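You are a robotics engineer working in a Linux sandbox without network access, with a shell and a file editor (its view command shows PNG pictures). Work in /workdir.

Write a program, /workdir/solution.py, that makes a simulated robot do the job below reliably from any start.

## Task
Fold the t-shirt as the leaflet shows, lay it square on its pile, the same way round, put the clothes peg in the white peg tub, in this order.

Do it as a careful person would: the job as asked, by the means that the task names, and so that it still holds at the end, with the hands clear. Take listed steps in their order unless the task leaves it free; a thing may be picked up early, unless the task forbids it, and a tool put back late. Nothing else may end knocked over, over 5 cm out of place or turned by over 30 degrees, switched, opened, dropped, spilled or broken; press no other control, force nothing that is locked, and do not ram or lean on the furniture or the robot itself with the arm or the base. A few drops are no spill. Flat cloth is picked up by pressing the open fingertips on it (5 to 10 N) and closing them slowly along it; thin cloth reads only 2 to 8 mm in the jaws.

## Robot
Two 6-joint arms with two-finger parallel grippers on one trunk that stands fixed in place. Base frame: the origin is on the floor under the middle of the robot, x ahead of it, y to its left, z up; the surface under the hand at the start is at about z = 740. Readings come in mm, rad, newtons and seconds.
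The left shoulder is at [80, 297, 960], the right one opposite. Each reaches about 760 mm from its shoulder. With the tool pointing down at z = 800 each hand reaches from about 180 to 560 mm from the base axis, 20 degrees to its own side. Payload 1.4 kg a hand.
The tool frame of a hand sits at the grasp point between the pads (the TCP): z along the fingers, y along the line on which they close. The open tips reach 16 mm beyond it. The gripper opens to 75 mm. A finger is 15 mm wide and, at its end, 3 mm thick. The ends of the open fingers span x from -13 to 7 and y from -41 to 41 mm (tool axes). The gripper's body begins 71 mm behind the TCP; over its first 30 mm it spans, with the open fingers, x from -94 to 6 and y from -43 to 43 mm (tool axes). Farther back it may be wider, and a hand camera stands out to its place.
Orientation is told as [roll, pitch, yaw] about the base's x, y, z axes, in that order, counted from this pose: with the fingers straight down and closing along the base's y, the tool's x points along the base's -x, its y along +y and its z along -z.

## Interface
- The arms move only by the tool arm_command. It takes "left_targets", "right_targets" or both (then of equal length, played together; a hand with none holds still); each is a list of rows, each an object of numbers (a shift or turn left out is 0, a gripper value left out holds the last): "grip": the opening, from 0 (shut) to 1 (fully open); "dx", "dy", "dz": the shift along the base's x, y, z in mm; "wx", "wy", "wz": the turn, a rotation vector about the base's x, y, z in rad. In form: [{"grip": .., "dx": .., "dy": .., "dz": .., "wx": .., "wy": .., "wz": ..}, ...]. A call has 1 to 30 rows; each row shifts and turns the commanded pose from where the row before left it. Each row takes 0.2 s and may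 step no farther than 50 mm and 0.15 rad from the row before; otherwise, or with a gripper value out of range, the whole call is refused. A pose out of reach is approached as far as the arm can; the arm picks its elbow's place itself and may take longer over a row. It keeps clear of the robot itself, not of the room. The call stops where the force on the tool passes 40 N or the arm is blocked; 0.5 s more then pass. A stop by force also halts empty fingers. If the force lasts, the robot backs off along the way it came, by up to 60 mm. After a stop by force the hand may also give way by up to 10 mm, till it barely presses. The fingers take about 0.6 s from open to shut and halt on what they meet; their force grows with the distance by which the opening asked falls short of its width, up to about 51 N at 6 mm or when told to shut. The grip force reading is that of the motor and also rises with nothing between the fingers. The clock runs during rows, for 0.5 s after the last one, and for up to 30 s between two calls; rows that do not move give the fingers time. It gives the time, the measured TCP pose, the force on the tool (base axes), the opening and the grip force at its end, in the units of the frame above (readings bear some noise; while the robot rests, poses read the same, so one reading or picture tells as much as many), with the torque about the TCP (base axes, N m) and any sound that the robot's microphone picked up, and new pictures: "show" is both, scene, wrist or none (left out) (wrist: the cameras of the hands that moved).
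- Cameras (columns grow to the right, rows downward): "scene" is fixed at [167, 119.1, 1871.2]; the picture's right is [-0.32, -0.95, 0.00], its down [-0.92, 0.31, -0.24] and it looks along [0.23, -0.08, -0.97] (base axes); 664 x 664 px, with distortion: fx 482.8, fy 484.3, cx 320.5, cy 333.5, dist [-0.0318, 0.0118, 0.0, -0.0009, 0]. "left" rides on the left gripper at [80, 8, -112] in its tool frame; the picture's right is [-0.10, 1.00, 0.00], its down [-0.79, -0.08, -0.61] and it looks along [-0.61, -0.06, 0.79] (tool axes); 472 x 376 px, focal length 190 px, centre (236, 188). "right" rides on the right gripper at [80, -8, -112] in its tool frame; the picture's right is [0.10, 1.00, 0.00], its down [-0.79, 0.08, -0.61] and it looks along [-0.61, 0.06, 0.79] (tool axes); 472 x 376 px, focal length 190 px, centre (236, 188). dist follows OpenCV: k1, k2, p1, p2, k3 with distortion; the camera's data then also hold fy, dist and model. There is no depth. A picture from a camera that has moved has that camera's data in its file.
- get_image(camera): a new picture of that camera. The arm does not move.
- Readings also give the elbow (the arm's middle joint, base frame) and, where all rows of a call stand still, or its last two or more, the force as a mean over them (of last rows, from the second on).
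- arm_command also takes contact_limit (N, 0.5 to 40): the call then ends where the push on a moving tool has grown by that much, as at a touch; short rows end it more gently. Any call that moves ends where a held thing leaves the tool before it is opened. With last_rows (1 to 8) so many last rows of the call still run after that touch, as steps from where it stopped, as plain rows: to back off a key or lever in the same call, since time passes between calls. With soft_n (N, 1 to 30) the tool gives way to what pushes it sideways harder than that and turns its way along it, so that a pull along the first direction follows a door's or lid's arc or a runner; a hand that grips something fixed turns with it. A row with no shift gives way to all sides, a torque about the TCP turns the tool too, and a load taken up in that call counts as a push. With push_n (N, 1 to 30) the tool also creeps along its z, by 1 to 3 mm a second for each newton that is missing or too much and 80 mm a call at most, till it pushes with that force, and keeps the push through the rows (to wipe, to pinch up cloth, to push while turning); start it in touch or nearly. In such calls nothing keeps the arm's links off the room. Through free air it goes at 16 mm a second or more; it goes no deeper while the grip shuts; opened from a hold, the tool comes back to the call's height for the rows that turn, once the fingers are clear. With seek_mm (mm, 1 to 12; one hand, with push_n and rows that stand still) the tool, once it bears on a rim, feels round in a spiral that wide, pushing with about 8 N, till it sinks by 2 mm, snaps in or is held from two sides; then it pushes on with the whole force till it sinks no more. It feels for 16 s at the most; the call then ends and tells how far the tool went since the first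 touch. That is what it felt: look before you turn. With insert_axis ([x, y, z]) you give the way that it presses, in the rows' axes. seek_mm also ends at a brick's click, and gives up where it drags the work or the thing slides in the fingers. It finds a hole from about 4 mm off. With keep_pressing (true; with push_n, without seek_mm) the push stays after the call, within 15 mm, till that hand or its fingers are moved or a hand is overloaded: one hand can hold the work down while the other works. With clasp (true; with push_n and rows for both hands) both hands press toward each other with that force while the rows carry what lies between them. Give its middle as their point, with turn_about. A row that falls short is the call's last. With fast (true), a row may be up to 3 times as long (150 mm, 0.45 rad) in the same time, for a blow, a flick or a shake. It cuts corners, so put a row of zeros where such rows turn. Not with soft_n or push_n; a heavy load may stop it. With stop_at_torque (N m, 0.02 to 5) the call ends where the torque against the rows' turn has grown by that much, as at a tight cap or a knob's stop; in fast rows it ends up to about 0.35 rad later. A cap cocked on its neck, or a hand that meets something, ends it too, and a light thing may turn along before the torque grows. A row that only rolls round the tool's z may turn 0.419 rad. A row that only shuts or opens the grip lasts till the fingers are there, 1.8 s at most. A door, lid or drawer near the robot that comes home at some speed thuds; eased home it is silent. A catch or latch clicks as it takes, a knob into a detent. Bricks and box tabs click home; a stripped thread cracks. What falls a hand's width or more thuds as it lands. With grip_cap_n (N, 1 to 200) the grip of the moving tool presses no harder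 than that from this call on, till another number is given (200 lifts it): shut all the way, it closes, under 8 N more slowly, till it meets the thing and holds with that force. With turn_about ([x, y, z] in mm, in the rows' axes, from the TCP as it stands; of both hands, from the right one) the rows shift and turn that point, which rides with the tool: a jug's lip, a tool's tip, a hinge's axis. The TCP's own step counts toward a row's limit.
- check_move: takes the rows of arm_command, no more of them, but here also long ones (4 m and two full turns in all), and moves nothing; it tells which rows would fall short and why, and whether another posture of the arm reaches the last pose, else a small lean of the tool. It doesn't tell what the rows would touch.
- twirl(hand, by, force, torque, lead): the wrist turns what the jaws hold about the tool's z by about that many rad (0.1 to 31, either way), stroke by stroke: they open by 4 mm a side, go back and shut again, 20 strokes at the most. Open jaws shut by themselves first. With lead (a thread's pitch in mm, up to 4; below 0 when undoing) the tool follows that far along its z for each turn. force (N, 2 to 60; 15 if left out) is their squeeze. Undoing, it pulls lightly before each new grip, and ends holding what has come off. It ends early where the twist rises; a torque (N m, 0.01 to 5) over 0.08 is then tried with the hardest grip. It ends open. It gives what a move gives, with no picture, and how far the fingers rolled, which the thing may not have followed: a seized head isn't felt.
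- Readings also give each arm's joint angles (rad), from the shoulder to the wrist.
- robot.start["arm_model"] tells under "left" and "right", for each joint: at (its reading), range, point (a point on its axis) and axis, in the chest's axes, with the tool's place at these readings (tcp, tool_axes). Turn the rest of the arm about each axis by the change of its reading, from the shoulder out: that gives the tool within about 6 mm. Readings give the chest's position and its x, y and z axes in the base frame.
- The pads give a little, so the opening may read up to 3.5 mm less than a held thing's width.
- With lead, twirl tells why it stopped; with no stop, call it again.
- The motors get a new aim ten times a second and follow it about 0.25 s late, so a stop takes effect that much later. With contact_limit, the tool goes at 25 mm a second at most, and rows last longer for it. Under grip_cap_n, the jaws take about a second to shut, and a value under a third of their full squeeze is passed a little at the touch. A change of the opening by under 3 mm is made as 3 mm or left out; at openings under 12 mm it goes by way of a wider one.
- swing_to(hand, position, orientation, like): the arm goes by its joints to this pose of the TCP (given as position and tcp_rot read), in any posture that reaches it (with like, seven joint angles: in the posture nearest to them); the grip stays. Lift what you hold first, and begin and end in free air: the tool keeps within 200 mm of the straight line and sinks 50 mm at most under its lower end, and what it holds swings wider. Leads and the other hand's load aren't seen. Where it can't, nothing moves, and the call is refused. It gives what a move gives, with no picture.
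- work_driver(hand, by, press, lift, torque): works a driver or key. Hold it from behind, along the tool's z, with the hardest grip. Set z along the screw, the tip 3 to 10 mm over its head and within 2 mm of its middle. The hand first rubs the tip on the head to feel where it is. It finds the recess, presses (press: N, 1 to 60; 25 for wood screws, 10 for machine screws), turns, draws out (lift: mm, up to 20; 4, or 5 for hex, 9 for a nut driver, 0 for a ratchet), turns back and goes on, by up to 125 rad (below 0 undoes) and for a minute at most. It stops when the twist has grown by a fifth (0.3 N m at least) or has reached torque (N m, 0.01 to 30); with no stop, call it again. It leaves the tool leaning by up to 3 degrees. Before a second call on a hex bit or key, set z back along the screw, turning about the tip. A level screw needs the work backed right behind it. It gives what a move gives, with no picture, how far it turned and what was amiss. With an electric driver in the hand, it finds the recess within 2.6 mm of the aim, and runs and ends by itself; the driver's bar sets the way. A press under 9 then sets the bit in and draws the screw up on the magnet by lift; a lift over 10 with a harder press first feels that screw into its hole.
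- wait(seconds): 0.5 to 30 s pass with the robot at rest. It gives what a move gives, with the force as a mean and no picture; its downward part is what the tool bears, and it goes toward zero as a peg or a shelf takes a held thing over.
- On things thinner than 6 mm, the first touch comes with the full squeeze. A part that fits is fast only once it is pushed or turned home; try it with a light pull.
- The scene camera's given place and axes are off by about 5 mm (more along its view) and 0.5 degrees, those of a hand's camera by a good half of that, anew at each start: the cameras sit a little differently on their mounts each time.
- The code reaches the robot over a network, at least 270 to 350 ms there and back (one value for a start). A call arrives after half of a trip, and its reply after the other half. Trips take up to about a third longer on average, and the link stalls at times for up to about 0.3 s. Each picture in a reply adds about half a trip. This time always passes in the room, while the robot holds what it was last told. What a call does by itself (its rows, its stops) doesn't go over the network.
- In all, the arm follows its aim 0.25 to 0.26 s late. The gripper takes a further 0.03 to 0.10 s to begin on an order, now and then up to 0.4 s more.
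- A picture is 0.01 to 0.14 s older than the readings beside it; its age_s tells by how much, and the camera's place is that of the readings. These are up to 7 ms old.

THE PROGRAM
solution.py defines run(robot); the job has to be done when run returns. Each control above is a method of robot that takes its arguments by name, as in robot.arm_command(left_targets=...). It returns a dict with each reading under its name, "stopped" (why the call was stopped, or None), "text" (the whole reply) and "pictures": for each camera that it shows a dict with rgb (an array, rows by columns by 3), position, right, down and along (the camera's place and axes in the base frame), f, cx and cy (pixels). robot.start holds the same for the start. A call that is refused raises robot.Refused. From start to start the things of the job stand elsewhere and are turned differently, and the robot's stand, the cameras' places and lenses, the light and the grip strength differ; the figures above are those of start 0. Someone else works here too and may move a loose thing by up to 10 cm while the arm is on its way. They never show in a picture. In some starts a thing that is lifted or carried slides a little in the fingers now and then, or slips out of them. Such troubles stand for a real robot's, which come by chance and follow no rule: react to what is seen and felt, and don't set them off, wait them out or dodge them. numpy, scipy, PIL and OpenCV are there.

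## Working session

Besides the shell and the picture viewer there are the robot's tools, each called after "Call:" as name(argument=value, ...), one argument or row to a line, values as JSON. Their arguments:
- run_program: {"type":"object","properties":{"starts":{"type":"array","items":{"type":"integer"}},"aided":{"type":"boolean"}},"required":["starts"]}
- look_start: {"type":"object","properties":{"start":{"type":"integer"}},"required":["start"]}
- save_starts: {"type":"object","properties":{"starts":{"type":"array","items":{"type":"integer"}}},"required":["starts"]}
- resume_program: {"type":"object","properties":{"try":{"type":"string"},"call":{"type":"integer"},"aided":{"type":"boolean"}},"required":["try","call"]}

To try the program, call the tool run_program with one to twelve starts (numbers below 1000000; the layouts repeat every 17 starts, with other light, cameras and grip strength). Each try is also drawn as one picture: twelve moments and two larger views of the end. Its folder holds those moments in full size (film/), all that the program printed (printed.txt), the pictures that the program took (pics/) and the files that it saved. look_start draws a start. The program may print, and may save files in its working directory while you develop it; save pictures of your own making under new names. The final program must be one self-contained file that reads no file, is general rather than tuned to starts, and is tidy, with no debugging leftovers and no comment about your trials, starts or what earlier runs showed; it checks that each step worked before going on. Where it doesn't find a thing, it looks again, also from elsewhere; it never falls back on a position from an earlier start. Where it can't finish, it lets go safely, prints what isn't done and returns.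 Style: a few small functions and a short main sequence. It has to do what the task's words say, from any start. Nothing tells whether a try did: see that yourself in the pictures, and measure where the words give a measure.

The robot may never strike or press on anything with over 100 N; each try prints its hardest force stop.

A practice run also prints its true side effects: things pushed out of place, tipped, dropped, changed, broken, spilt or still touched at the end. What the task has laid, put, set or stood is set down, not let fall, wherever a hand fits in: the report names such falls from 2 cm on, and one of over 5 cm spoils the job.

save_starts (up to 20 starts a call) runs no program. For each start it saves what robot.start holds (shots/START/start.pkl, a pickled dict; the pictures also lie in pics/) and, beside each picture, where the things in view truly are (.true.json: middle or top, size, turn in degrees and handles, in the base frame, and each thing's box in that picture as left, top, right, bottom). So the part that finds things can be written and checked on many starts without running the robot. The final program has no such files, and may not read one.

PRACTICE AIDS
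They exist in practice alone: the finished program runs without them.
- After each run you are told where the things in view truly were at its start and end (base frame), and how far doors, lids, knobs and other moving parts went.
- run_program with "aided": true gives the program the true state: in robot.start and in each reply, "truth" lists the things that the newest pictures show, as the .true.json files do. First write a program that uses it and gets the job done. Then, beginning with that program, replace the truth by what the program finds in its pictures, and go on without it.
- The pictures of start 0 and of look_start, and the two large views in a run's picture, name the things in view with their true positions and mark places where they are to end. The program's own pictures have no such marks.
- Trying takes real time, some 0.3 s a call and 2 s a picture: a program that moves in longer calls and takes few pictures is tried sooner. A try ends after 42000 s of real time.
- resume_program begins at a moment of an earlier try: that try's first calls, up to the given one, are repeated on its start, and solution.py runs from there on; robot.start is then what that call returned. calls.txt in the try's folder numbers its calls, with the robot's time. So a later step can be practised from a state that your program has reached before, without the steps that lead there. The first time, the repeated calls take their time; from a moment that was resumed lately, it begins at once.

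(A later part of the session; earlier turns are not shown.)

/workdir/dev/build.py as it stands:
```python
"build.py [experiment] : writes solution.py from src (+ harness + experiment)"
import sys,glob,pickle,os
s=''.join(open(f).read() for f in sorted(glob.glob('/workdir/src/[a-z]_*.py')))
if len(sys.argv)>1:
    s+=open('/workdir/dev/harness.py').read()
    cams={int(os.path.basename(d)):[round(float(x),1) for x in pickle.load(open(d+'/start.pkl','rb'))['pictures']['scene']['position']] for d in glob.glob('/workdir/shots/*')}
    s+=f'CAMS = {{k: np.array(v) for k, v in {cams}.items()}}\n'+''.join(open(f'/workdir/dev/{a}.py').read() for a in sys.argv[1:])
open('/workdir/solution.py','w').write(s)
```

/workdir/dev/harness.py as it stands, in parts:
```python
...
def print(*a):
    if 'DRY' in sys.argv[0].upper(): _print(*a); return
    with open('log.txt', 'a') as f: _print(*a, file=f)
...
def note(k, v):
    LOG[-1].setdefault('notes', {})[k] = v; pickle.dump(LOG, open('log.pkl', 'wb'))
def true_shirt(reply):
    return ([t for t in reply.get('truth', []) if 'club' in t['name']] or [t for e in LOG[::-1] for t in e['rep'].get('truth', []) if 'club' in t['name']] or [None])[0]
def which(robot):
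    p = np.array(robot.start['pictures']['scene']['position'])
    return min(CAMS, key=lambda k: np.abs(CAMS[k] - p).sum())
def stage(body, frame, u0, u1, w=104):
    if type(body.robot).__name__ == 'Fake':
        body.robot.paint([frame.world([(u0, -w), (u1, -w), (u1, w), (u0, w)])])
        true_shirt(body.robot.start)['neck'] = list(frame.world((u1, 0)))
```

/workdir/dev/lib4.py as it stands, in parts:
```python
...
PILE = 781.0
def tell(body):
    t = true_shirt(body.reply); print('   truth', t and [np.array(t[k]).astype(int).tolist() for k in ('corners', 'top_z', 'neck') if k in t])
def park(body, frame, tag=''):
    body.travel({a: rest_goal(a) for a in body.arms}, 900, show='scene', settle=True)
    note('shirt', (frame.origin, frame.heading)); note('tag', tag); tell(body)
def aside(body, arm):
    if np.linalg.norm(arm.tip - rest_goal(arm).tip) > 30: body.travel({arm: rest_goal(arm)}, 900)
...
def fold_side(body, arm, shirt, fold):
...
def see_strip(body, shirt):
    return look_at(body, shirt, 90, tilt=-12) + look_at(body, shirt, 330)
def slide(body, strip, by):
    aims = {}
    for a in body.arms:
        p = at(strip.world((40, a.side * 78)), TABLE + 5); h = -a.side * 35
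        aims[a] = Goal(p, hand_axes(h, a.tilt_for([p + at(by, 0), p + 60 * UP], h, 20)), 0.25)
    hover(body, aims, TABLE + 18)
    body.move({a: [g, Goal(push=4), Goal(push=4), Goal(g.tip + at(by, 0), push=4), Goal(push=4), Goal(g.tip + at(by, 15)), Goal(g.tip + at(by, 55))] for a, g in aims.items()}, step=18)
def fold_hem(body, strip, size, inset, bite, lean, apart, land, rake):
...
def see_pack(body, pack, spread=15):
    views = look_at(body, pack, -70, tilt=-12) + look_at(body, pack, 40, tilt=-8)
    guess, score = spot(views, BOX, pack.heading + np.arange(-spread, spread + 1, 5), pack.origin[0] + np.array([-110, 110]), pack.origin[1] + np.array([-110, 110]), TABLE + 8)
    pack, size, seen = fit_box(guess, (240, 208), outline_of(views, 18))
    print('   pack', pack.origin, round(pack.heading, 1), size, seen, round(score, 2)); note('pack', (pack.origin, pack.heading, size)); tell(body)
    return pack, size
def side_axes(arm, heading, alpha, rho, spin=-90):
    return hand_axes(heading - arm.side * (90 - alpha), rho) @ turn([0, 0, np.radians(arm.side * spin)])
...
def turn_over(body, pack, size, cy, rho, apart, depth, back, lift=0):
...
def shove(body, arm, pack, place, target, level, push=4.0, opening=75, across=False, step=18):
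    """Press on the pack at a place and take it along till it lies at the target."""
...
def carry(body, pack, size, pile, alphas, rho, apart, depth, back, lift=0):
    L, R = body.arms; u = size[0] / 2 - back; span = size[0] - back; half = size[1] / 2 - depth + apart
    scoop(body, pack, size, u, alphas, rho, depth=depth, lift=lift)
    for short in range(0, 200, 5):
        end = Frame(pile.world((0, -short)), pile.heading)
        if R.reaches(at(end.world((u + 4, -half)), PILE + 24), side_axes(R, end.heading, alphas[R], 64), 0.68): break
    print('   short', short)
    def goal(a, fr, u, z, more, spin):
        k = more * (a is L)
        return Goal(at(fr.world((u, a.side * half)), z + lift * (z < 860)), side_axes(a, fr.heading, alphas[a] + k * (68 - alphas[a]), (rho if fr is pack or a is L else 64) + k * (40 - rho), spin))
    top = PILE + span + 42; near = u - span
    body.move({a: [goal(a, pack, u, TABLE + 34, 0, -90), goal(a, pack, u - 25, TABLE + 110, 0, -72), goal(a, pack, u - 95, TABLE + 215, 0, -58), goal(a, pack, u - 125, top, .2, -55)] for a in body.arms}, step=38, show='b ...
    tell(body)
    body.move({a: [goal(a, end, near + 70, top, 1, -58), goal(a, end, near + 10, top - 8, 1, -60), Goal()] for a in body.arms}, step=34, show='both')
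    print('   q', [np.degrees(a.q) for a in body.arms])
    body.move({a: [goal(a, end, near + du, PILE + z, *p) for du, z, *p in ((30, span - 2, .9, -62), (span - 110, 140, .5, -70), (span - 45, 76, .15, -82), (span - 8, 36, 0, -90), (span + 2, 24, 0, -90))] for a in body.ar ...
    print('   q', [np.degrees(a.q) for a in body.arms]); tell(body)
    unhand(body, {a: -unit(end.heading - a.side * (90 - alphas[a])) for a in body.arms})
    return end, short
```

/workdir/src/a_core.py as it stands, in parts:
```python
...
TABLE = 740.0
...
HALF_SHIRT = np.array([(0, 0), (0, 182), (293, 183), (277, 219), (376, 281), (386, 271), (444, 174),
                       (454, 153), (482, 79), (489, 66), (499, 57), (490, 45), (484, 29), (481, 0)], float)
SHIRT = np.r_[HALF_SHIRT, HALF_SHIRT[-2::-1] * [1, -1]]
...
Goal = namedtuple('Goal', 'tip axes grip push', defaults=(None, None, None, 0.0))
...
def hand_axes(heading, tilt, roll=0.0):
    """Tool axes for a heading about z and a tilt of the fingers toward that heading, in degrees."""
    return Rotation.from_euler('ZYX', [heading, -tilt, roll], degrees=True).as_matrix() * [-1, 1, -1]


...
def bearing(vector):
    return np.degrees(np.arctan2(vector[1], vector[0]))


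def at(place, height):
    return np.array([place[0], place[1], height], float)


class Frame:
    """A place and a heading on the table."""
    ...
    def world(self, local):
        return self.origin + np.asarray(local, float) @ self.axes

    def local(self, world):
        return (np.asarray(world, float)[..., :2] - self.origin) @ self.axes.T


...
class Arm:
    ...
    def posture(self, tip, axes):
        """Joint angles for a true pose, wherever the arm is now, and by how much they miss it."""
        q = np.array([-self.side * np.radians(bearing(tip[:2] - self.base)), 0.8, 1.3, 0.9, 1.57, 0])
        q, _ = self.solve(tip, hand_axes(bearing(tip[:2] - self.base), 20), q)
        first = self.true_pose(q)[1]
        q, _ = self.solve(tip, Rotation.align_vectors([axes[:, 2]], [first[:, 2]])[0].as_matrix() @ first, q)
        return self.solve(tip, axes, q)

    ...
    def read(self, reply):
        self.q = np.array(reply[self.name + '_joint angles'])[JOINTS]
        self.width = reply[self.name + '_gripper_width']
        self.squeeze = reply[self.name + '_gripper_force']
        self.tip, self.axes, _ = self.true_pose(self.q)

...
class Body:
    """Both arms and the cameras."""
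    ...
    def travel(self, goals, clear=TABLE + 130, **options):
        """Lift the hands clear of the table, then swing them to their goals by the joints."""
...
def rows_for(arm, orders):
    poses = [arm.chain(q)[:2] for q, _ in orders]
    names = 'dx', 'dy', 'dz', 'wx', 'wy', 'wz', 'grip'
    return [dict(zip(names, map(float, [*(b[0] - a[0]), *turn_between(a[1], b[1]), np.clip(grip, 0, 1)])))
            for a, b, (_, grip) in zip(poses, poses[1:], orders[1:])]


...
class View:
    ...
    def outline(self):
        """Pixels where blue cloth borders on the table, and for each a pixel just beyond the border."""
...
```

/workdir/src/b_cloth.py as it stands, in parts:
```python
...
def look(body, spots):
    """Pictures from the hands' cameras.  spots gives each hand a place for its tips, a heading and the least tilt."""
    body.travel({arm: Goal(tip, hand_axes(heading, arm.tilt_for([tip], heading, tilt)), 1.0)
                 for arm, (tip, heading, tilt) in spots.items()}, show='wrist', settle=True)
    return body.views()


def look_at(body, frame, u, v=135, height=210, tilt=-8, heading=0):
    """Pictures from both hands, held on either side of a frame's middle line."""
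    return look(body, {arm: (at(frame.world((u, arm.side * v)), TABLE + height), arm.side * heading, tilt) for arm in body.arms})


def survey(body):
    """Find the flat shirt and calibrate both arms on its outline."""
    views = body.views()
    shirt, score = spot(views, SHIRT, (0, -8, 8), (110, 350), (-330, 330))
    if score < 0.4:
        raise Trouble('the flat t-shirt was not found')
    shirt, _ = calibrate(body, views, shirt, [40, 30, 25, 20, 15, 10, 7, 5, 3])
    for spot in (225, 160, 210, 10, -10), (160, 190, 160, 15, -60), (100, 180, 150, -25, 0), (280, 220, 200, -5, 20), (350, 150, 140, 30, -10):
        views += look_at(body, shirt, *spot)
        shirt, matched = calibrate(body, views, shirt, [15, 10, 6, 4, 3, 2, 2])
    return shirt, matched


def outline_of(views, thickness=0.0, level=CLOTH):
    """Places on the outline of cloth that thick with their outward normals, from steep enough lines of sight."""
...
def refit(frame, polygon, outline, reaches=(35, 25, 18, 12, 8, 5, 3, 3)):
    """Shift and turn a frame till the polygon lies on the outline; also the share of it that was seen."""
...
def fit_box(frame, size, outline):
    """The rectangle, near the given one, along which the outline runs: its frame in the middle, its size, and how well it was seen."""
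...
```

View /workdir/runs/010_start15/film.png

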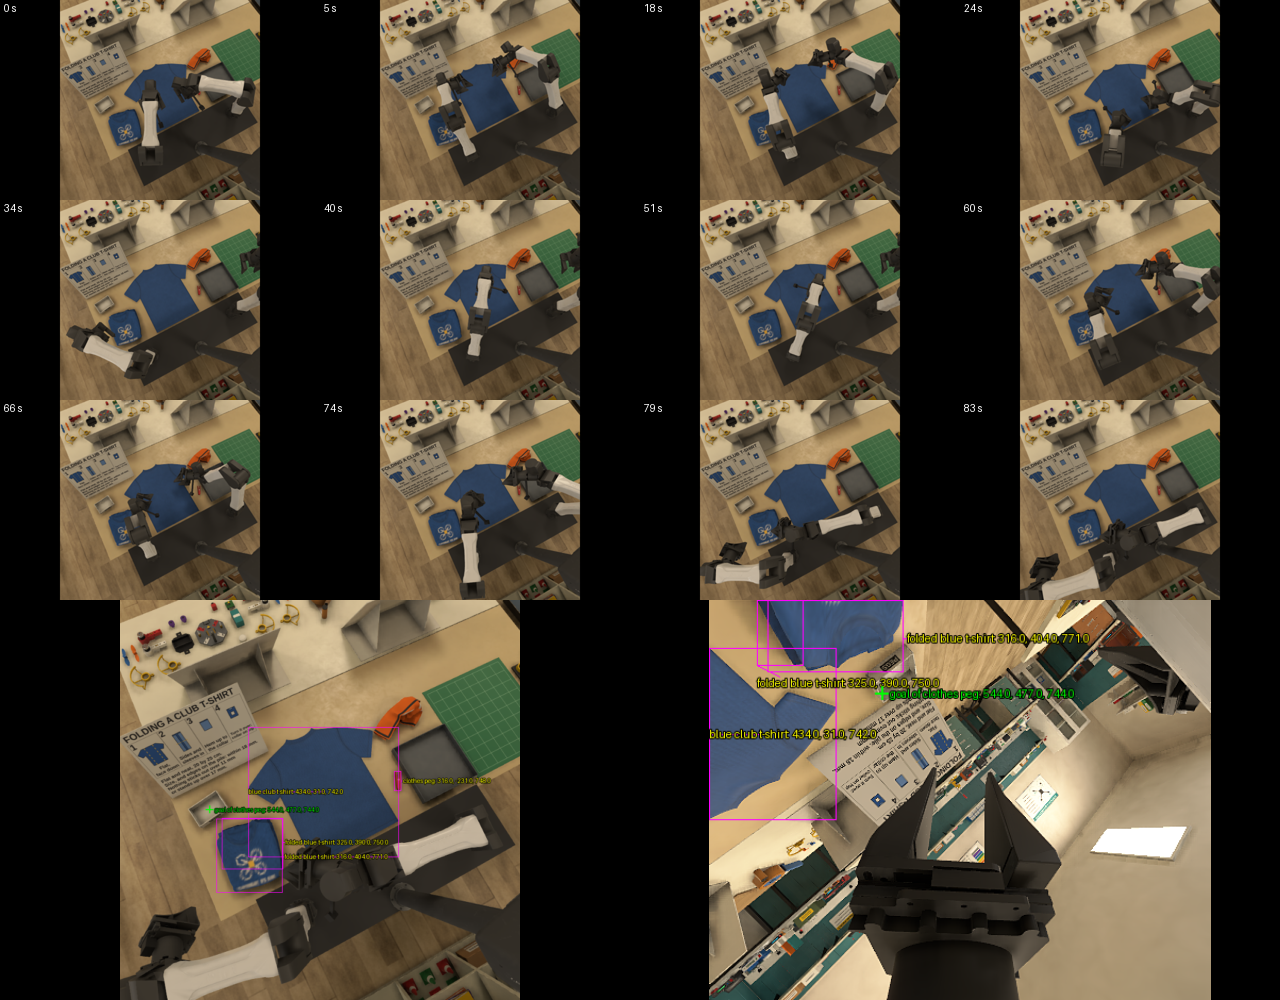

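```bash
cd /workdir && cat > dev/air2.py <<'E'
import re
def run(robot):
    body = Body(robot); L, R = body.arms
    def G(a, x, y, z, o): return Goal(np.array([x, y + a.side * 70, z], float), side_axes(a, 0, *o), 0.0)
    body.travel({L: G(L, 350, 330, 1010, (68, 40, -60)), R: G(R, 350, 330, 1010, (33, 64, -40))}, 950, settle=True)
    for oR in (33, 64, -60), (33, 64, -30), (33, 64, 0), (20, 64, -30), (20, 64, 0), (20, 50, 0), (20, 75, 0):
        out = []
        for y in 330, 380, 410, 440:
            rows = {}
            for a, o in (L, (68, 40, -60)), (R, oR):
                qs = [a.order] + [a.posture(*G(a, x, y, 1005, o)[:2])[0] for x in range(300, 150, -10)]
                rows[a.name + '_targets'] = rows_for(a, [(q, 0) for q in qs])
            t = robot.check_move(**rows)['text']
            m = re.search(r'row (\d+)', t)
            out.append((y, m and 310 - 10 * int(m.group(1))))
            if oR == (20, 64, 0): print(t[:260].replace('\n', ' '))
        print(oR, out)
E
python dev/build.py lib4 air2
```

```text
(no output)
```

Call:
run_program(
  starts=[6],
  aided=true,
)

```text
start 6: the program ran to its end; ended at 17 s after 29 calls; force stops 0; side effects: none; picture: runs/011_start6/film.png
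truly, at the start (base frame, mm): blue club t-shirt middle [434.0, 80.0, 742.0], its own corners (two of the hem, then the upper outer ends) [[174.0, -102.0, 742.0], [174.0, 262.0, 743.0], [561.0, 355.0, 743.0], [561.0, -195.0, 743.0]], the middle of its top edge [658.0, 80.0, 742.0], 100% lying open; clothes peg middle [346.0, -184.0, 748.0], turned 1.0 degrees; white peg tub top [533.0, 503.0, 744.0], turned -107.0 degrees; folded blue t-shirt middle [309.0, 500.0, 771.0], turned -88.0 degrees; folded blue t-shirt middle [319.0, 494.0, 750.0], turned -90.0 degrees; field tray middle [315.0, -347.0, 755.0], turned -90.0 degrees; peg tub middle [533.0, 503.0, 756.0], turned -107.0 degrees; landing cloth middle [547.0, -331.0, 769.0], its own corners [[525.0, -313.0, 767.0], [570.0, -433.0, 745.0], [479.0, -230.0, 766.0], [564.0, -272.0, 740.0]], 16% lying open
truly, at the end (base frame, mm): blue club t-shirt middle [434.0, 80.0, 742.0], its own corners (two of the hem, then the upper outer ends) [[174.0, -102.0, 742.0], [174.0, 262.0, 743.0], [561.0, 355.0, 743.0], [561.0, -195.0, 743.0]], the middle of its top edge [658.0, 80.0, 742.0], 100% lying open; clothes peg middle [346.0, -184.0, 748.0], turned 1.0 degrees; white peg tub top [533.0, 503.0, 744.0], turned -107.0 degrees; folded blue t-shirt middle [309.0, 500.0, 771.0], turned -88.0 degrees; folded blue t-shirt middle [319.0, 494.0, 750.0], turned -90.0 degrees; peg tub middle [533.0, 503.0, 756.0], turned -107.0 degrees
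```

```bash
cd /workdir && cat runs/011_start6/log.txt | cut -c1-280
```

```text
  1 travel    t=3.4 T=69368 l tip [ 348.7  402.1 1012.7] miss [-1.3  2.1  2.7] F [4.2, 4.3, 3.4] w 0.0 37.7 
  1 travel    t=3.4 T=69368 r tip [ 346.1  257.9 1006.2] miss [-3.9 -2.1 -3.8] F [-3.9, -8.8, -2.6] w 0.0 41.2 
(33, 64, -60) [(330, None), (380, None), (410, None), (440, 240)]
(33, 64, -30) [(330, 160), (380, 170), (410, 160), (440, None)]
(33, 64, 0) [(330, None), (380, 180), (410, 200), (440, None)]
(20, 64, -30) [(330, None), (380, None), (410, None), (440, None)]
right hand would fall short: row 15 (row 15: the arm would meet the other arm; short by 4.0 mm and 0.0 rad; another posture of the arm reaches the last pose)
left hand would fall short: row 14, 15 (row 14: the arm would meet the other arm; short by 5.0 mm and 0.017 rad; another posture of the arm reaches the last pose) right hand would fall short: row 15 (row 15: the arm would meet the other arm; short by 10.0 mm a
left hand would fall short: row 14, 15 (row 14: the arm would meet the other arm; short by 8.0 mm and 0.017 rad; another posture of the arm reaches the last pose) right hand would fall short: row 15 (row 15: the arm would meet the other arm; short by 10.0 mm a
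right hand would fall short: row 14, 15 (row 14: the arm would meet the other arm; short by 9.0 mm and 0.0 rad; no clear posture reaches the last pose from here; it does with the tool turned by [0.209, 0.017, 0.175] rad about the base axes)
(20, 64, 0) [(330, 160), (380, 170), (410, 170), (440, 170)]
(20, 50, 0) [(330, None), (380, None), (410, 170), (440, 160)]
(20, 75, 0) [(330, None), (380, None), (410, None), (440, 160)]
```

```bash
cd /workdir && python - <<'E'
s=open('dev/lib4.py').read()
old=s[s.index("    def goal(a, fr, u, z, more, spin)"):s.index("    top = PILE + span + 42")]
new='''    def goal(a, fr, u, z, k, spin):
        low, high = np.array([alphas[a], rho if fr is pack or a is L else 64]), np.array((68, 40) if a is L else (20, 66))
        return Goal(at(fr.world((u, a.side * half)), z + lift * (z < 860)), side_axes(a, fr.heading, *(low + k * (high - low)), spin))
'''
s=s.replace(old,new)
s=s.replace("top, .2, -55)","top - 8, .2, -45)").replace("TABLE + 215, 0, -58)","TABLE + 215, 0, -54)").replace("top, 1, -58)","top, 1, -34)").replace("top - 8, 1, -60)","top - 8, 1, -32)").replace("(30, span - 2, .9, -62), (span - 110, 140, .5, -70), (span - 45, 76, .15, -82)","(30, span - 2, 1, -36), (span - 110, 140, .6, -55), (span - 45, 76, .2, -78)")
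open('dev/lib4.py','w').write(s)
E
cat > dev/x4.py <<'E'
#          hem: inset, bite, lean, apart, land, rake | scoop: rho, apart, depth, back | spin: angle, push | left alpha
VAR = {0: ((24, 28, 7, 4, 466, 35), (57, 4, 38, 40), (180, 4), 42),
       1: ((24, 28, 7, 8, 474, 35), (62, 4, 38, 40), (-180, 4), 33),
       2: ((30, 28, 7, 8, 466, 45), (52, 4, 38, 40), (180, 6), 42),
       3: ((24, 32, 7, 4, 470, 45), (57, 7, 38, 46), (-180, 6), 42),
       5: ((30, 32, 7, 4, 462, 35), (62, 7, 42, 40), (180, 2.5), 42),
       6: ((24, 24, 7, 4, 474, 25), (57, 2, 34, 40), (-180, 2.5), 42),
       7: ((24, 28, 4, 8, 466, 25), (57, 4, 38, 34), (180, 4), 33),
       8: ((36, 28, 7, 8, 466, 35), (52, 7, 42, 46), (-180, 4), 33),
       9: ((18, 28, 7, 4, 470, 35), (62, 2, 34, 46), (180, 6), 20),
       10: ((30, 24, 7, 8, 474, 35), (57, 4, 42, 34), (-180, 4), 42),
       11: ((24, 32, 4, 8, 466, 45), (62, 4, 38, 40), (180, 4), 33),
       12: ((30, 28, 10, 4, 470, 25), (52, 4, 34, 40), (-180, 6), 20)}
PILES = {0: (339, 411, 2), 1: (363, 326, 14), 2: (323, 381, -10), 3: (375, 496, -2), 4: (363, 389, 7), 5: (316, 416, -3), 6: (309, 500, 2), 7: (374, 308, 1), 8: (383, 349, 2),
         9: (369, 339, 6), 10: (319, 402, 4), 11: (378, 400, 2), 12: (360, 295, 8), 13: (378, 459, -2), 14: (333, 454, 9), 15: (316, 404, -7), 16: (359, 338, 7)}
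def see_pile(body, pile, S0, tag):
    L = body.left; aside(body, body.right)
    for u, v, h in ((-20, 0, 0), (90, 0, 0), (20, 60, -40)):
        look(body, {L: (at(pile.world((u, v)), 990), h, -8)})
    body.travel({L: Goal(np.array([300., 20, 1000]), hand_axes(-45, 0))}, 950, show='scene', settle=True)
    note('pile', (pile.origin, pile.heading)); note('tag', tag); tell(body)
    c = np.array([CONV(p) for p in true_shirt(body.reply)['corners']]); m = c.mean(0); l = pile.local(c) - pile.local(m)
    along = (np.sign(l[:, :1]) * (c - m)).sum(0); side = (np.sign(l[:, 1:]) * (c - m)).sum(0)
    got = Frame(m, (bearing(along) + bearing(side) - 90) / 2); print('   on pile', pile.local(m), round(got.heading - pile.heading, 1), pile.local(c).ravel())
    return got
def run(robot):
    global CONV
    V = VAR[which(robot)]; print('variant', which(robot), V)
    body = Body(robot); L, R = body.arms
    shirt, matched = survey(body); S0 = shirt
    t0 = true_shirt(robot.start); T = Frame((t0['own_corners'][0][0], t0['neck'][1]), 0)
    CONV = lambda p: S0.world(T.local(p))
    print('shirt', shirt.origin, shirt.heading, matched)
    P = PILES[which(robot)]; pile = Frame(CONV(P[:2]), P[2] + S0.heading)
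    note('shirt0', (S0.origin, S0.heading))
    fold_side(body, L, shirt, 103)
    views = see_strip(body, shirt); outline = outline_of(views, 12)
    shirt, seen = refit(shirt, SHIRT[len(HALF_SHIRT) - 5:], outline_of(views))
    P = shirt.local(outline[0]); k = (outline[1] @ shirt.axes[1] > .8) & (np.abs(P[:, 1] - 104) < 35)
    edge = [np.median(P[k & (np.abs(P[:, 0] - u) < 40), 1]) for u in (50, 150, 250, 350, 430)]
    print('refit', shirt.origin, shirt.heading, seen, 'left edge', np.array(edge))
    fold_side(body, R, shirt, float(np.clip(np.nan_to_num(207 - np.median(edge), nan=103), 96, 110)))
    stage(body, shirt, 0, 484)
    strip, size, seen = fit_box(Frame(shirt.world((243, 0)), shirt.heading), (486, 208), outline_of(see_strip(body, shirt), 16))
    print('strip', strip.origin, strip.heading, size, seen); note('strip', (strip.origin, strip.heading, size))
    short = 247 - min(strip.world((-size[0] / 2, v))[0] for v in (-70, 70))
    if short > 3:
        slide(body, strip, np.array([short + 8, -15]))
        stage(body, shirt, short, 484 + short)
        views = look_at(body, strip, -130 + short, tilt=-12) + look_at(body, strip, 30 + short)
        strip, size, seen = fit_box(Frame(strip.origin + (short, -10), strip.heading), size, outline_of(views, 16))
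        print('strip', strip.origin, strip.heading, size, seen); note('strip', (strip.origin, strip.heading, size))
    park(body, S0, 'strip')
    pack = fold_hem(body, strip, size, *V[0])
    pack, size = see_pack(body, pack); park(body, S0, 'hem')
    pack = turn_over(body, pack, size, S0.origin[1], *V[1])
    pack, size = see_pack(body, pack); park(body, S0, 'turn')
    angle, push = V[2]; arm = L if pack.origin[1] > -10 else R
    target = Frame((385, pack.origin[1]), 0)
    shove(body, arm, Frame(pack.origin, pack.heading - angle), (0, 0), target, TABLE, push, across=None, step=42)
    stage(body, target, -120, 120)
    pack, size = see_pack(body, target, 45); park(body, S0, 'spin')
    if abs(pack.heading) > 10:
        shove(body, arm, pack, (0, 0), target, TABLE, push, across=None, step=30)
        pack, size = see_pack(body, target, 25)
    goal = Frame(pile.world((-6, 0)), pile.heading)
    end, short = carry(body, pack, size, goal, {L: V[3], R: 33}, *V[1])
    got = see_pile(body, pile, S0, 'laid')
    for k in range(2):
        off = pile.local(got.origin)
        if np.linalg.norm(off) < 6 and abs(got.heading - pile.heading) < 3: break
        place = -np.clip(off, -45, 45) * (np.abs(off) > 20) @ pile.axes @ got.axes.T
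        shove(body, L, got, place, pile, PILE, min(push, 4), across=abs(off[0]) > abs(off[1]))
        got = see_pile(body, pile, S0, 'slid')
E
python dev/build.py lib4 x4 && python dev/dry.py 0 3 6 12 2>&1 | awk '/==|!!!|short|   q|REFUSED|Error|Trace|pack|strip|File/{print;next} {split($0,a,"miss \\[");split(a[2],b,"]");n=split(b[1],c," ");m=0;for(i=1;i<=n;i++){v=c[i]<0?-c[i]:c[i];if(v>m)m=v}; if(m>6&&$2!="pinch"&&$2!="scoop"&&$2!="shove")print}' | cut -c1-170
```

```text
== start 0
Traceback (most recent call last):
  File "/workdir/dev/dry.py", line 52, in <module>
    for i in sys.argv[1:]: print('== start',i);f=Fake(int(i));m.run(f);print('== time',f.t)
  File "/workdir/solution.py", line 752, in run
  File "/workdir/solution.py", line 440, in survey
UnboundLocalError: cannot access local variable 'spot' where it is not associated with a value
```

```bash
cd /workdir && sed -i 's/for spot in (225, 160/for place in (225, 160/; s/views += look_at(body, shirt, \*spot)/views += look_at(body, shirt, *place)/' src/b_cloth.py && cat > dev/dr.sh <<'E'
#!/bin/bash
python /workdir/dev/dry.py "$@" 2>&1 | awk '/==|!!!|short|   q|REFUSED|Error|Trace|pack|strip|File|not done/{print;next} {split($0,a,"miss \\[");split(a[2],b,"]");n=split(b[1],c," ");m=0;for(i=1;i<=n;i++){v=c[i]<0?-c[i]:c[i];if(v>m)m=v}; if(m>6&&$2!="pinch"&&$2!="scoop"&&$2!="shove")print}' | cut -c1-170
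E
chmod +x dev/dr.sh; python dev/build.py lib4 x4 && dev/dr.sh 0 3
```

```text
numpy/_core/fromnumeric.py:3860: RuntimeWarning: Mean of empty slice.
numpy/_core/_methods.py:144: RuntimeWarning: invalid value encountered in s
== start 0
strip [417.4  31. ] 0.05391779292228395 [484.3 209.4] 0.0
strip [489.1  31. ] 0.030594026389535223 [484.7 209.4] 0.0
   pack [454.4  32.8] 0.3 [237.9 209.4] 0.0 2.73
   q [array([  32.9,   22.8,  166.3,  -48.8,   64.7, -114. ]), array([  38.8,   27.6,  162. ,  -52.6,   66.2, -113.6])]
   pack [378.1  20.6] 0.0 [228.1 209.3] 1.0 2.91
   pack [379.1  21.1] -0.0 [230.  209.4] 1.0 2.95
   short 0
   q [array([-68.2,  -5.2, 103.8,  79.7,  50.1, -55.7]), array([73.1, 39.5, 68.1,  6.5, 91. , 32.4])]
   q [array([-50.1,  51.8,  87.1,  50.4,  33.5, -11.2]), array([ 57.8,  74.9,  54.8, -13.9,  89. ,  89.5])]
== time 344.59999999999997
== start 3
strip [465.8  85.6] 0.03195318722184723 [486.  209.3] 0.0
strip [490.4  85.6] 0.04159384716084636 [485.3 209.3] 0.0
   pack [450.2  87.6] -0.2 [231.1 209.4] 0.875 2.71
   q [array([  29.2,   15.5,  166.5,  -36.6,   65.7, -113.8]), array([  43. ,   28.5,  158.7,  -51.3,   68.8, -110.4])]
   pack [368.2  50.5] 0.0 [221.5 209.4] 1.0 2.7
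   pack [378.3  53.3] 0.0 [229.7 209.5] 1.0 2.81
   short 70
   q [array([-62.6,   4.4,  95.8,  76.9,  50.3, -53.7]), array([71.8, 47.1, 56.6, 10.4, 93.5, 33.5])]
   q [array([-47.5,  61.1,  68.5,  61.9,  33.9, -13.8]), array([57.4, 80.2, 43.7, -8. , 92.2, 91.1])]
== time 350.6
```

Call:
run_program(
  starts=[0,1,2,3,5,6,7,8,9,10,11,12],
  aided=true,
)

```text
start 0: the program ran to its end; ended at 386 s after 125 calls; force stops 1, the hardest at 40 N; side effects: none; picture: runs/012_start0/film.png
truly, at the start (base frame, mm): blue club t-shirt middle [434.0, 30.0, 742.0], its own corners (two of the hem, then the upper outer ends) [[174.0, -152.0, 742.0], [174.0, 212.0, 743.0], [561.0, 305.0, 743.0], [561.0, -245.0, 743.0]], the middle of its top edge [658.0, 30.0, 742.0], 100% lying open; clothes peg middle [428.0, -221.0, 748.0], turned 5.0 degrees; folded blue t-shirt middle [339.0, 411.0, 771.0], turned -88.0 degrees; folded blue t-shirt middle [350.0, 405.0, 750.0], turned -90.0 degrees; field tray middle [315.0, -397.0, 755.0], turned -90.0 degrees; peg tub middle [584.0, 408.0, 756.0], turned -105.0 degrees; landing cloth middle [547.0, -381.0, 769.0], its own corners [[525.0, -363.0, 767.0], [570.0, -483.0, 745.0], [479.0, -280.0, 766.0], [564.0, -322.0, 740.0]], 16% lying open; leaflet middle [758.0, 354.0, 873.0], turned -90.0 degrees
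truly, at the end (base frame, mm): blue club t-shirt middle [302.0, 434.0, 797.0], its own corners (two of the hem, then the upper outer ends) [[419.0, 461.0, 786.0], [404.0, 405.0, 789.0], [272.0, 435.0, 801.0], [281.0, 418.0, 795.0]], the middle of its top edge [299.0, 479.0, 811.0], 24% lying open; clothes peg middle [428.0, -221.0, 748.0], turned 5.0 degrees; white peg tub top [584.0, 408.0, 744.0], turned -105.0 degrees; field tray middle [315.0, -397.0, 755.0], turned -90.0 degrees; landing cloth middle [548.0, -381.0, 769.0], its own corners [[525.0, -363.0, 767.0], [570.0, -483.0, 745.0], [481.0, -278.0, 766.0], [564.0, -322.0, 740.0]], 15% lying open

start 1: the program ran to its end; ended at 392 s after 128 calls; force stops 0; side effects: none; picture: runs/012_start1/film.png
truly, at the start (base frame, mm): blue club t-shirt middle [434.0, -70.0, 742.0], its own corners (two of the hem, then the upper outer ends) [[174.0, -252.0, 742.0], [174.0, 112.0, 743.0], [561.0, 205.0, 743.0], [561.0, -345.0, 743.0]], the middle of its top edge [658.0, -70.0, 742.0], 100% lying open; clothes peg middle [291.0, -291.0, 748.0], turned 9.0 degrees; white peg tub top [597.0, 289.0, 744.0], turned -90.0 degrees; folded blue t-shirt middle [363.0, 326.0, 771.0], turned -76.0 degrees; folded blue t-shirt middle [377.0, 328.0, 750.0], turned -79.0 degrees; field tray middle [315.0, -497.0, 755.0], turned -90.0 degrees
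truly, at the end (base frame, mm): blue club t-shirt middle [333.0, 312.0, 799.0], its own corners (two of the hem, then the upper outer ends) [[445.0, 373.0, 789.0], [421.0, 299.0, 805.0], [276.0, 300.0, 798.0], [311.0, 284.0, 787.0]], the middle of its top edge [392.0, 330.0, 800.0], 24% lying open; clothes peg middle [291.0, -291.0, 748.0], turned 9.0 degrees; white peg tub top [597.0, 289.0, 744.0], turned -90.0 degrees; field tray middle [315.0, -497.0, 755.0], turned -90.0 degrees; landing cloth middle [548.0, -481.0, 769.0], its own corners [[525.0, -463.0, 767.0], [570.0, -583.0, 745.0], [481.0, -378.0, 766.0], [564.0, -422.0, 740.0]], 15% lying open; folded blue t-shirt middle [363.0, 320.0, 771.0], turned -79.0 degrees; folded blue t-shirt middle [377.0, 322.0, 750.0], turned -81.0 degrees

start 2: the program ran to its end; ended at 380 s after 125 calls; force stops 1, the hardest at 52 N; side effects: none; picture: runs/012_start2/film.png
truly, at the start (base frame, mm): blue club t-shirt middle [434.0, -20.0, 742.0], its own corners (two of the hem, then the upper outer ends) [[174.0, -202.0, 742.0], [174.0, 162.0, 743.0], [561.0, 255.0, 743.0], [561.0, -295.0, 743.0]], the middle of its top edge [658.0, -20.0, 742.0], 100% lying open; clothes peg middle [386.0, -232.0, 748.0], turned 17.0 degrees; white peg tub top [566.0, 408.0, 744.0], turned -66.0 degrees; field tray middle [315.0, -447.0, 755.0], turned -90.0 degrees; landing cloth middle [547.0, -431.0, 769.0], its own corners [[525.0, -413.0, 767.0], [570.0, -533.0, 745.0], [479.0, -330.0, 766.0], [564.0, -372.0, 740.0]], 16% lying open; folded blue t-shirt middle [323.0, 381.0, 771.0], turned -100.0 degrees; folded blue t-shirt middle [331.0, 365.0, 750.0], turned -102.0 degrees; peg tub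 middle [566.0, 408.0, 756.0], turned -66.0 degrees; leaflet middle [756.0, 326.0, 873.0], turned -88.0 degrees
truly, at the end (base frame, mm): blue club t-shirt middle [298.0, 382.0, 802.0], its own corners (two of the hem, then the upper outer ends) [[308.0, 295.0, 783.0], [361.0, 337.0, 783.0], [263.0, 416.0, 805.0], [273.0, 413.0, 808.0]], the middle of its top edge [368.0, 385.0, 784.0], 22% lying open; clothes peg middle [386.0, -232.0, 748.0], turned 17.0 degrees; white peg tub top [566.0, 408.0, 744.0], turned -66.0 degrees; field tray middle [315.0, -447.0, 755.0], turned -90.0 degrees; landing cloth middle [547.0, -431.0, 769.0], its own corners [[525.0, -413.0, 767.0], [570.0, -533.0, 745.0], [479.0, -330.0, 766.0], [564.0, -372.0, 740.0]], 16% lying open; folded blue t-shirt middle [323.0, 380.0, 771.0], turned -100.0 degrees; folded blue t-shirt middle [331.0, 365.0, 750.0], turned -102.0 degrees

start 3: the program ran to its end; ended at 422 s after 136 calls; force stops 2, the hardest at 40 N; side effects: none; picture: runs/012_start3/film.png
truly, at the start (base frame, mm): blue club t-shirt middle [484.0, 80.0, 742.0], its own corners (two of the hem, then the upper outer ends) [[224.0, -102.0, 742.0], [224.0, 262.0, 743.0], [611.0, 355.0, 743.0], [611.0, -195.0, 743.0]], the middle of its top edge [708.0, 80.0, 742.0], 100% lying open; clothes peg middle [397.0, -182.0, 748.0], turned -24.0 degrees; white peg tub top [632.0, 454.0, 744.0], turned -82.0 degrees; folded blue t-shirt middle [375.0, 496.0, 771.0], turned -92.0 degrees; field tray middle [365.0, -347.0, 755.0], turned -90.0 degrees; folded blue t-shirt middle [384.0, 486.0, 750.0], turned -95.0 degrees; landing cloth middle [597.0, -331.0, 769.0], its own corners [[575.0, -313.0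, 767.0], [620.0, -433.0, 745.0], [529.0, -230.0, 766.0], [614.0, -272.0, 740.0]], 16% lying open; peg tub middle [632.0, 454.0, 756.0], turned -82.0 degrees
truly, at the end (base frame, mm): blue club t-shirt middle [353.0, 430.0, 789.0], its own corners (two of the hem, then the upper outer ends) [[255.0, 405.0, 747.0], [434.0, 543.0, 789.0], [331.0, 460.0, 805.0], [291.0, 362.0, 741.0]], the middle of its top edge [379.0, 556.0, 790.0], 27% lying open; clothes peg middle [397.0, -182.0, 748.0], turned -24.0 degrees; white peg tub top [632.0, 454.0, 744.0], turned -82.0 degrees; field tray middle [365.0, -347.0, 755.0], turned -90.0 degrees

start 5: the program ran to its end; ended at 375 s after 124 calls; force stops 0; side effects: none; picture: runs/012_start5/film.png
truly, at the start (base frame, mm): blue club t-shirt middle [434.0, 30.0, 742.0], its own corners (two of the hem, then the upper outer ends) [[174.0, -152.0, 742.0], [174.0, 212.0, 743.0], [561.0, 305.0, 743.0], [561.0, -245.0, 743.0]], the middle of its top edge [658.0, 30.0, 742.0], 100% lying open; clothes peg middle [405.0, -200.0, 748.0], turned -17.0 degrees; white peg tub top [559.0, 431.0, 744.0], turned -118.0 degrees; folded blue t-shirt middle [316.0, 416.0, 771.0], turned -93.0 degrees; folded blue t-shirt middle [325.0, 405.0, 750.0], turned -95.0 degrees; peg tub middle [559.0, 431.0, 756.0], turned -118.0 degrees; field tray middle [315.0, -397.0, 755.0], turned -90.0 degrees
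truly, at the end (base frame, mm): blue club t-shirt middle [301.0, 423.0, 798.0], its own corners (two of the hem, then the upper outer ends) [[394.0, 427.0, 792.0], [389.0, 401.0, 790.0], [266.0, 444.0, 801.0], [284.0, 415.0, 788.0]], the middle of its top edge [385.0, 424.0, 801.0], 24% lying open; clothes peg middle [418.0, -198.0, 748.0], turned -17.0 degrees; white peg tub top [559.0, 431.0, 744.0], turned -118.0 degrees; field tray middle [315.0, -397.0, 755.0], turned -90.0 degrees; landing cloth middle [547.0, -381.0, 769.0], its own corners [[525.0, -363.0, 767.0], [570.0, -483.0, 745.0], [479.0, -280.0, 766.0], [564.0, -322.0, 740.0]], 16% lying open

start 6: the program ran to its end; ended at 423 s after 140 calls; force stops 3, the hardest at 40 N; side effects: none; picture: runs/012_start6/film.png
truly, at the start (base frame, mm): blue club t-shirt middle [434.0, 80.0, 742.0], its own corners (two of the hem, then the upper outer ends) [[174.0, -102.0, 742.0], [174.0, 262.0, 743.0], [561.0, 355.0, 743.0], [561.0, -195.0, 743.0]], the middle of its top edge [658.0, 80.0, 742.0], 100% lying open; clothes peg middle [346.0, -184.0, 748.0], turned 1.0 degrees; white peg tub top [533.0, 503.0, 744.0], turned -107.0 degrees; folded blue t-shirt middle [309.0, 500.0, 771.0], turned -88.0 degrees; folded blue t-shirt middle [319.0, 494.0, 750.0], turned -90.0 degrees; field tray middle [315.0, -347.0, 755.0], turned -90.0 degrees; peg tub middle [533.0, 503.0, 756.0], turned -107.0 degrees; landing cloth middle [547.0, -331.0, 769.0], its own corners [[525.0, -313.0, 767.0], [570.0, -433.0, 745.0], [479.0, -230.0, 766.0], [564.0, -272.0, 740.0]], 16% lying open
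truly, at the end (base frame, mm): blue club t-shirt middle [288.0, 468.0, 793.0], its own corners (two of the hem, then the upper outer ends) [[383.0, 483.0, 802.0], [374.0, 440.0, 808.0], [240.0, 481.0, 792.0], [257.0, 478.0, 787.0]], the middle of its top edge [361.0, 470.0, 803.0], 23% lying open; clothes peg middle [346.0, -184.0, 748.0], turned 1.0 degrees; white peg tub top [533.0, 503.0, 744.0], turned -107.0 degrees; field tray middle [315.0, -347.0, 755.0], turned -90.0 degrees; landing cloth middle [548.0, -331.0, 769.0], its own corners [[525.0, -313.0, 767.0], [570.0, -433.0, 745.0], [480.0, -228.0, 766.0], [564.0, -272.0, 740.0]], 16% lying open

start 7: the program ran to its end; ended at 370 s after 124 calls; force stops 1, the hardest at 40 N; side effects: none; picture: runs/012_start7/film.png
truly, at the start (base frame, mm): blue club t-shirt middle [434.0, -120.0, 742.0], its own corners (two of the hem, then the upper outer ends) [[174.0, -302.0, 742.0], [174.0, 62.0, 743.0], [561.0, 155.0, 743.0], [561.0, -395.0, 743.0]], the middle of its top edge [658.0, -120.0, 742.0], 100% lying open; clothes peg middle [346.0, -375.0, 748.0], turned -15.0 degrees; white peg tub top [602.0, 287.0, 744.0], turned -93.0 degrees; folded blue t-shirt middle [374.0, 308.0, 771.0], turned -89.0 degrees; folded blue t-shirt middle [383.0, 301.0, 750.0], turned -91.0 degrees; field tray middle [315.0, -547.0, 755.0], turned -90.0 degrees; landing cloth middle [547.0, -531.0, 769.0], its own corners [[525.0, -513.0, 767.0], [570.0, -633.0, 745.0], [479.0, -430.0, 766.0], [564.0, -472.0, 740.0]], 16% lying open
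truly, at the end (base frame, mm): blue club t-shirt middle [354.0, 314.0, 800.0], its own corners (two of the hem, then the upper outer ends) [[441.0, 337.0, 783.0], [436.0, 290.0, 786.0], [337.0, 342.0, 804.0], [315.0, 310.0, 795.0]], the middle of its top edge [420.0, 306.0, 831.0], 21% lying open; clothes peg middle [346.0, -375.0, 748.0], turned -15.0 degrees; white peg tub top [602.0, 287.0, 744.0], turned -93.0 degrees; field tray middle [315.0, -547.0, 755.0], turned -90.0 degrees; folded blue t-shirt middle [373.0, 302.0, 771.0], turned -92.0 degrees; folded blue t-shirt middle [382.0, 293.0, 750.0], turned -94.0 degrees; landing cloth middle [548.0, -531.0, 769.0], its own corners [[525.0, -513.0, 767.0], [570.0, -633.0, 745.0], [481.0, -427.0, 766.0], [564.0, -472.0, 740.0]], 15% lying open

start 8: the program ran to its end; ended at 357 s after 121 calls; force stops 1, the hardest at 40 N; side effects: none; picture: runs/012_start8/film.png
truly, at the start (base frame, mm): blue club t-shirt middle [434.0, -70.0, 742.0], its own corners (two of the hem, then the upper outer ends) [[174.0, -252.0, 742.0], [174.0, 112.0, 743.0], [561.0, 205.0, 743.0], [561.0, -345.0, 743.0]], the middle of its top edge [658.0, -70.0, 742.0], 100% lying open; clothes peg middle [333.0, -308.0, 748.0], turned 8.0 degrees; white peg tub top [597.0, 306.0, 744.0], turned -83.0 degrees; folded blue t-shirt middle [383.0, 349.0, 771.0], turned -88.0 degrees; folded blue t-shirt middle [392.0, 342.0, 750.0], turned -91.0 degrees; field tray middle [315.0, -497.0, 755.0], turned -90.0 degrees; landing cloth middle [547.0, -481.0, 769.0], its own corners [[525.0, -463.0, 767.0], [570.0, -583.0, 745.0], [479.0, -380.0, 766.0], [564.0, -422.0, 740.0]], 16% lying open; peg tub middle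 [597.0, 306.0, 756.0], turned -83.0 degrees
truly, at the end (base frame, mm): blue club t-shirt middle [370.0, 351.0, 800.0], its own corners (two of the hem, then the upper outer ends) [[456.0, 357.0, 791.0], [469.0, 320.0, 787.0], [333.0, 365.0, 801.0], [345.0, 325.0, 788.0]], the middle of its top edge [427.0, 346.0, 787.0], 22% lying open; clothes peg middle [333.0, -308.0, 748.0], turned 8.0 degrees; white peg tub top [597.0, 306.0, 744.0], turned -83.0 degrees; field tray middle [315.0, -497.0, 755.0], turned -90.0 degrees; landing cloth middle [547.0, -481.0, 769.0], its own corners [[525.0, -463.0, 767.0], [570.0, -583.0, 745.0], [479.0, -380.0, 766.0], [564.0, -422.0, 740.0]], 16% lying open; folded blue t-shirt middle [382.0, 343.0, 771.0], turned -92.0 degrees; folded blue t-shirt middle [391.0, 335.0, 750.0], turned -94.0 degrees

start 9: the program ran to its end; ended at 401 s after 133 calls; force stops 0; side effects: none; picture: runs/012_start9/film.png
truly, at the start (base frame, mm): blue club t-shirt middle [434.0, -70.0, 742.0], its own corners (two of the hem, then the upper outer ends) [[174.0, -252.0, 742.0], [174.0, 112.0, 743.0], [561.0, 205.0, 743.0], [561.0, -345.0, 743.0]], the middle of its top edge [658.0, -70.0, 742.0], 100% lying open; clothes peg middle [323.0, -333.0, 748.0], turned -2.0 degrees; white peg tub top [588.0, 283.0, 744.0], turned -96.0 degrees; folded blue t-shirt middle [369.0, 339.0, 771.0], turned -84.0 degrees; folded blue t-shirt middle [383.0, 336.0, 750.0], turned -87.0 degrees; peg tub middle [588.0, 283.0, 756.0], turned -96.0 degrees; field tray middle [315.0, -497.0, 755.0], turned -90.0 degrees
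truly, at the end (base frame, mm): blue club t-shirt middle [355.0, 347.0, 788.0], its own corners (two of the hem, then the upper outer ends) [[421.0, 247.0, 800.0], [358.0, 238.0, 782.0], [239.0, 286.0, 741.0], [332.0, 340.0, 802.0]], the middle of its top edge [393.0, 241.0, 798.0], 32% lying open; clothes peg middle [323.0, -333.0, 748.0], turned -2.0 degrees; white peg tub top [588.0, 283.0, 744.0], turned -96.0 degrees; field tray middle [315.0, -497.0, 755.0], turned -90.0 degrees; landing cloth middle [547.0, -481.0, 769.0], its own corners [[525.0, -463.0, 767.0], [570.0, -583.0, 745.0], [479.0, -380.0, 766.0], [564.0, -422.0, 740.0]], 16% lying open; folded blue t-shirt middle [369.0, 339.0, 771.0], turned -84.0 degrees; folded blue t-shirt middle [383.0, 336.0, 750.0], turned -87.0 degrees

start 10: the program ran to its end; ended at 385 s after 129 calls; force stops 1, the hardest at 40 N; side effects: none; picture: runs/012_start10/film.png
truly, at the start (base frame, mm): blue club t-shirt middle [434.0, 30.0, 742.0], its own corners (two of the hem, then the upper outer ends) [[174.0, -152.0, 742.0], [174.0, 212.0, 743.0], [561.0, 305.0, 743.0], [561.0, -245.0, 743.0]], the middle of its top edge [658.0, 30.0, 742.0], 100% lying open; clothes peg middle [322.0, -224.0, 748.0], turned 3.0 degrees; white peg tub top [562.0, 449.0, 744.0], turned -59.0 degrees; folded blue t-shirt middle [319.0, 402.0, 771.0], turned -86.0 degrees; folded blue t-shirt middle [333.0, 398.0, 750.0], turned -88.0 degrees; field tray middle [315.0, -397.0, 755.0], turned -90.0 degrees; landing cloth middle [547.0, -381.0, 769.0], its own corners [[525.0, -363.0, 767.0], [570.0, -483.0, 745.0], [479.0, -280.0, 766.0], [564.0, -322.0, 740.0]], 16% lying open; peg tub middle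 [562.0, 449.0, 756.0], turned -59.0 degrees
truly, at the end (base frame, mm): blue club t-shirt middle [291.0, 395.0, 800.0], its own corners (two of the hem, then the upper outer ends) [[396.0, 440.0, 784.0], [376.0, 388.0, 811.0], [254.0, 405.0, 803.0], [256.0, 393.0, 793.0]], the middle of its top edge [350.0, 378.0, 820.0], 21% lying open; clothes peg middle [322.0, -224.0, 748.0], turned 3.0 degrees; white peg tub top [562.0, 449.0, 744.0], turned -59.0 degrees; field tray middle [315.0, -397.0, 755.0], turned -90.0 degrees; landing cloth middle [548.0, -381.0, 769.0], its own corners [[525.0, -363.0, 767.0], [570.0, -483.0, 745.0], [481.0, -278.0, 766.0], [564.0, -322.0, 740.0]], 15% lying open

start 11: the program ran to its end; ended at 387 s after 124 calls; force stops 0; side effects: none; picture: runs/012_start11/film.png
truly, at the start (base frame, mm): blue club t-shirt middle [434.0, -20.0, 742.0], its own corners (two of the hem, then the upper outer ends) [[174.0, -202.0, 742.0], [174.0, 162.0, 743.0], [561.0, 255.0, 743.0], [561.0, -295.0, 743.0]], the middle of its top edge [658.0, -20.0, 742.0], 100% lying open; clothes peg middle [399.0, -231.0, 748.0], turned -13.0 degrees; white peg tub top [587.0, 365.0, 744.0], turned -90.0 degrees; folded blue t-shirt middle [378.0, 400.0, 771.0], turned -88.0 degrees; folded blue t-shirt middle [388.0, 393.0, 750.0], turned -91.0 degrees; field tray middle [315.0, -447.0, 755.0], turned -90.0 degrees; landing cloth middle [547.0, -431.0, 769.0], its own corners [[525.0, -413.0, 767.0], [570.0, -533.0, 745.0], [479.0, -330.0, 766.0], [564.0, -372.0, 740.0]], 16% lying open; peg tub middle [587.0, 365.0, 756.0], turned -90.0 degrees
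truly, at the end (base frame, mm): blue club t-shirt middle [344.0, 378.0, 796.0], its own corners (two of the hem, then the upper outer ends) [[491.0, 440.0, 787.0], [440.0, 398.0, 807.0], [302.0, 375.0, 798.0], [308.0, 362.0, 795.0]], the middle of its top edge [383.0, 438.0, 799.0], 27% lying open; clothes peg middle [399.0, -231.0, 748.0], turned -13.0 degrees; white peg tub top [587.0, 365.0, 744.0], turned -90.0 degrees; field tray middle [315.0, -447.0, 755.0], turned -90.0 degrees; landing cloth middle [548.0, -431.0, 769.0], its own corners [[525.0, -413.0, 767.0], [570.0, -533.0, 745.0], [481.0, -327.0, 766.0], [564.0, -372.0, 740.0]], 15% lying open

start 12: the program ran to its end; ended at 389 s after 128 calls; force stops 1, the hardest at 47 N; side effects: none; picture: runs/012_start12/film.png
truly, at the start (base frame, mm): blue club t-shirt middle [434.0, -120.0, 742.0], its own corners (two of the hem, then the upper outer ends) [[174.0, -302.0, 742.0], [174.0, 62.0, 743.0], [561.0, 155.0, 743.0], [561.0, -395.0, 743.0]], the middle of its top edge [658.0, -120.0, 742.0], 100% lying open; clothes peg middle [305.0, -345.0, 748.0], turned 8.0 degrees; white peg tub top [605.0, 261.0, 744.0], turned -87.0 degrees; folded blue t-shirt middle [360.0, 295.0, 771.0], turned -82.0 degrees; folded blue t-shirt middle [373.0, 295.0, 750.0], turned -84.0 degrees; field tray middle [315.0, -547.0, 755.0], turned -90.0 degrees; landing cloth middle [547.0, -531.0, 769.0], its own corners [[525.0, -513.0, 767.0], [570.0, -633.0, 745.0], [479.0, -430.0, 766.0], [564.0, -472.0, 740.0]], 16% lying open
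truly, at the end (base frame, mm): blue club t-shirt middle [328.0, 219.0, 784.0], its own corners (two of the hem, then the upper outer ends) [[259.0, 201.0, 763.0], [381.0, 349.0, 783.0], [299.0, 153.0, 771.0], [330.0, 182.0, 752.0]], the middle of its top edge [270.0, 129.0, 741.0], 28% lying open; clothes peg middle [305.0, -345.0, 748.0], turned 8.0 degrees; white peg tub top [605.0, 261.0, 744.0], turned -87.0 degrees; field tray middle [315.0, -547.0, 755.0], turned -90.0 degrees; folded blue t-shirt middle [363.0, 304.0, 771.0], turned -88.0 degrees; folded blue t-shirt middle [376.0, 301.0, 750.0], turned -89.0 degrees; landing cloth middle [548.0, -531.0, 769.0], its own corners [[525.0, -513.0, 767.0], [570.0, -633.0, 745.0], [481.0, -427.0, 766.0], [564.0, -472.0, 740.0]], 15% lying open
```

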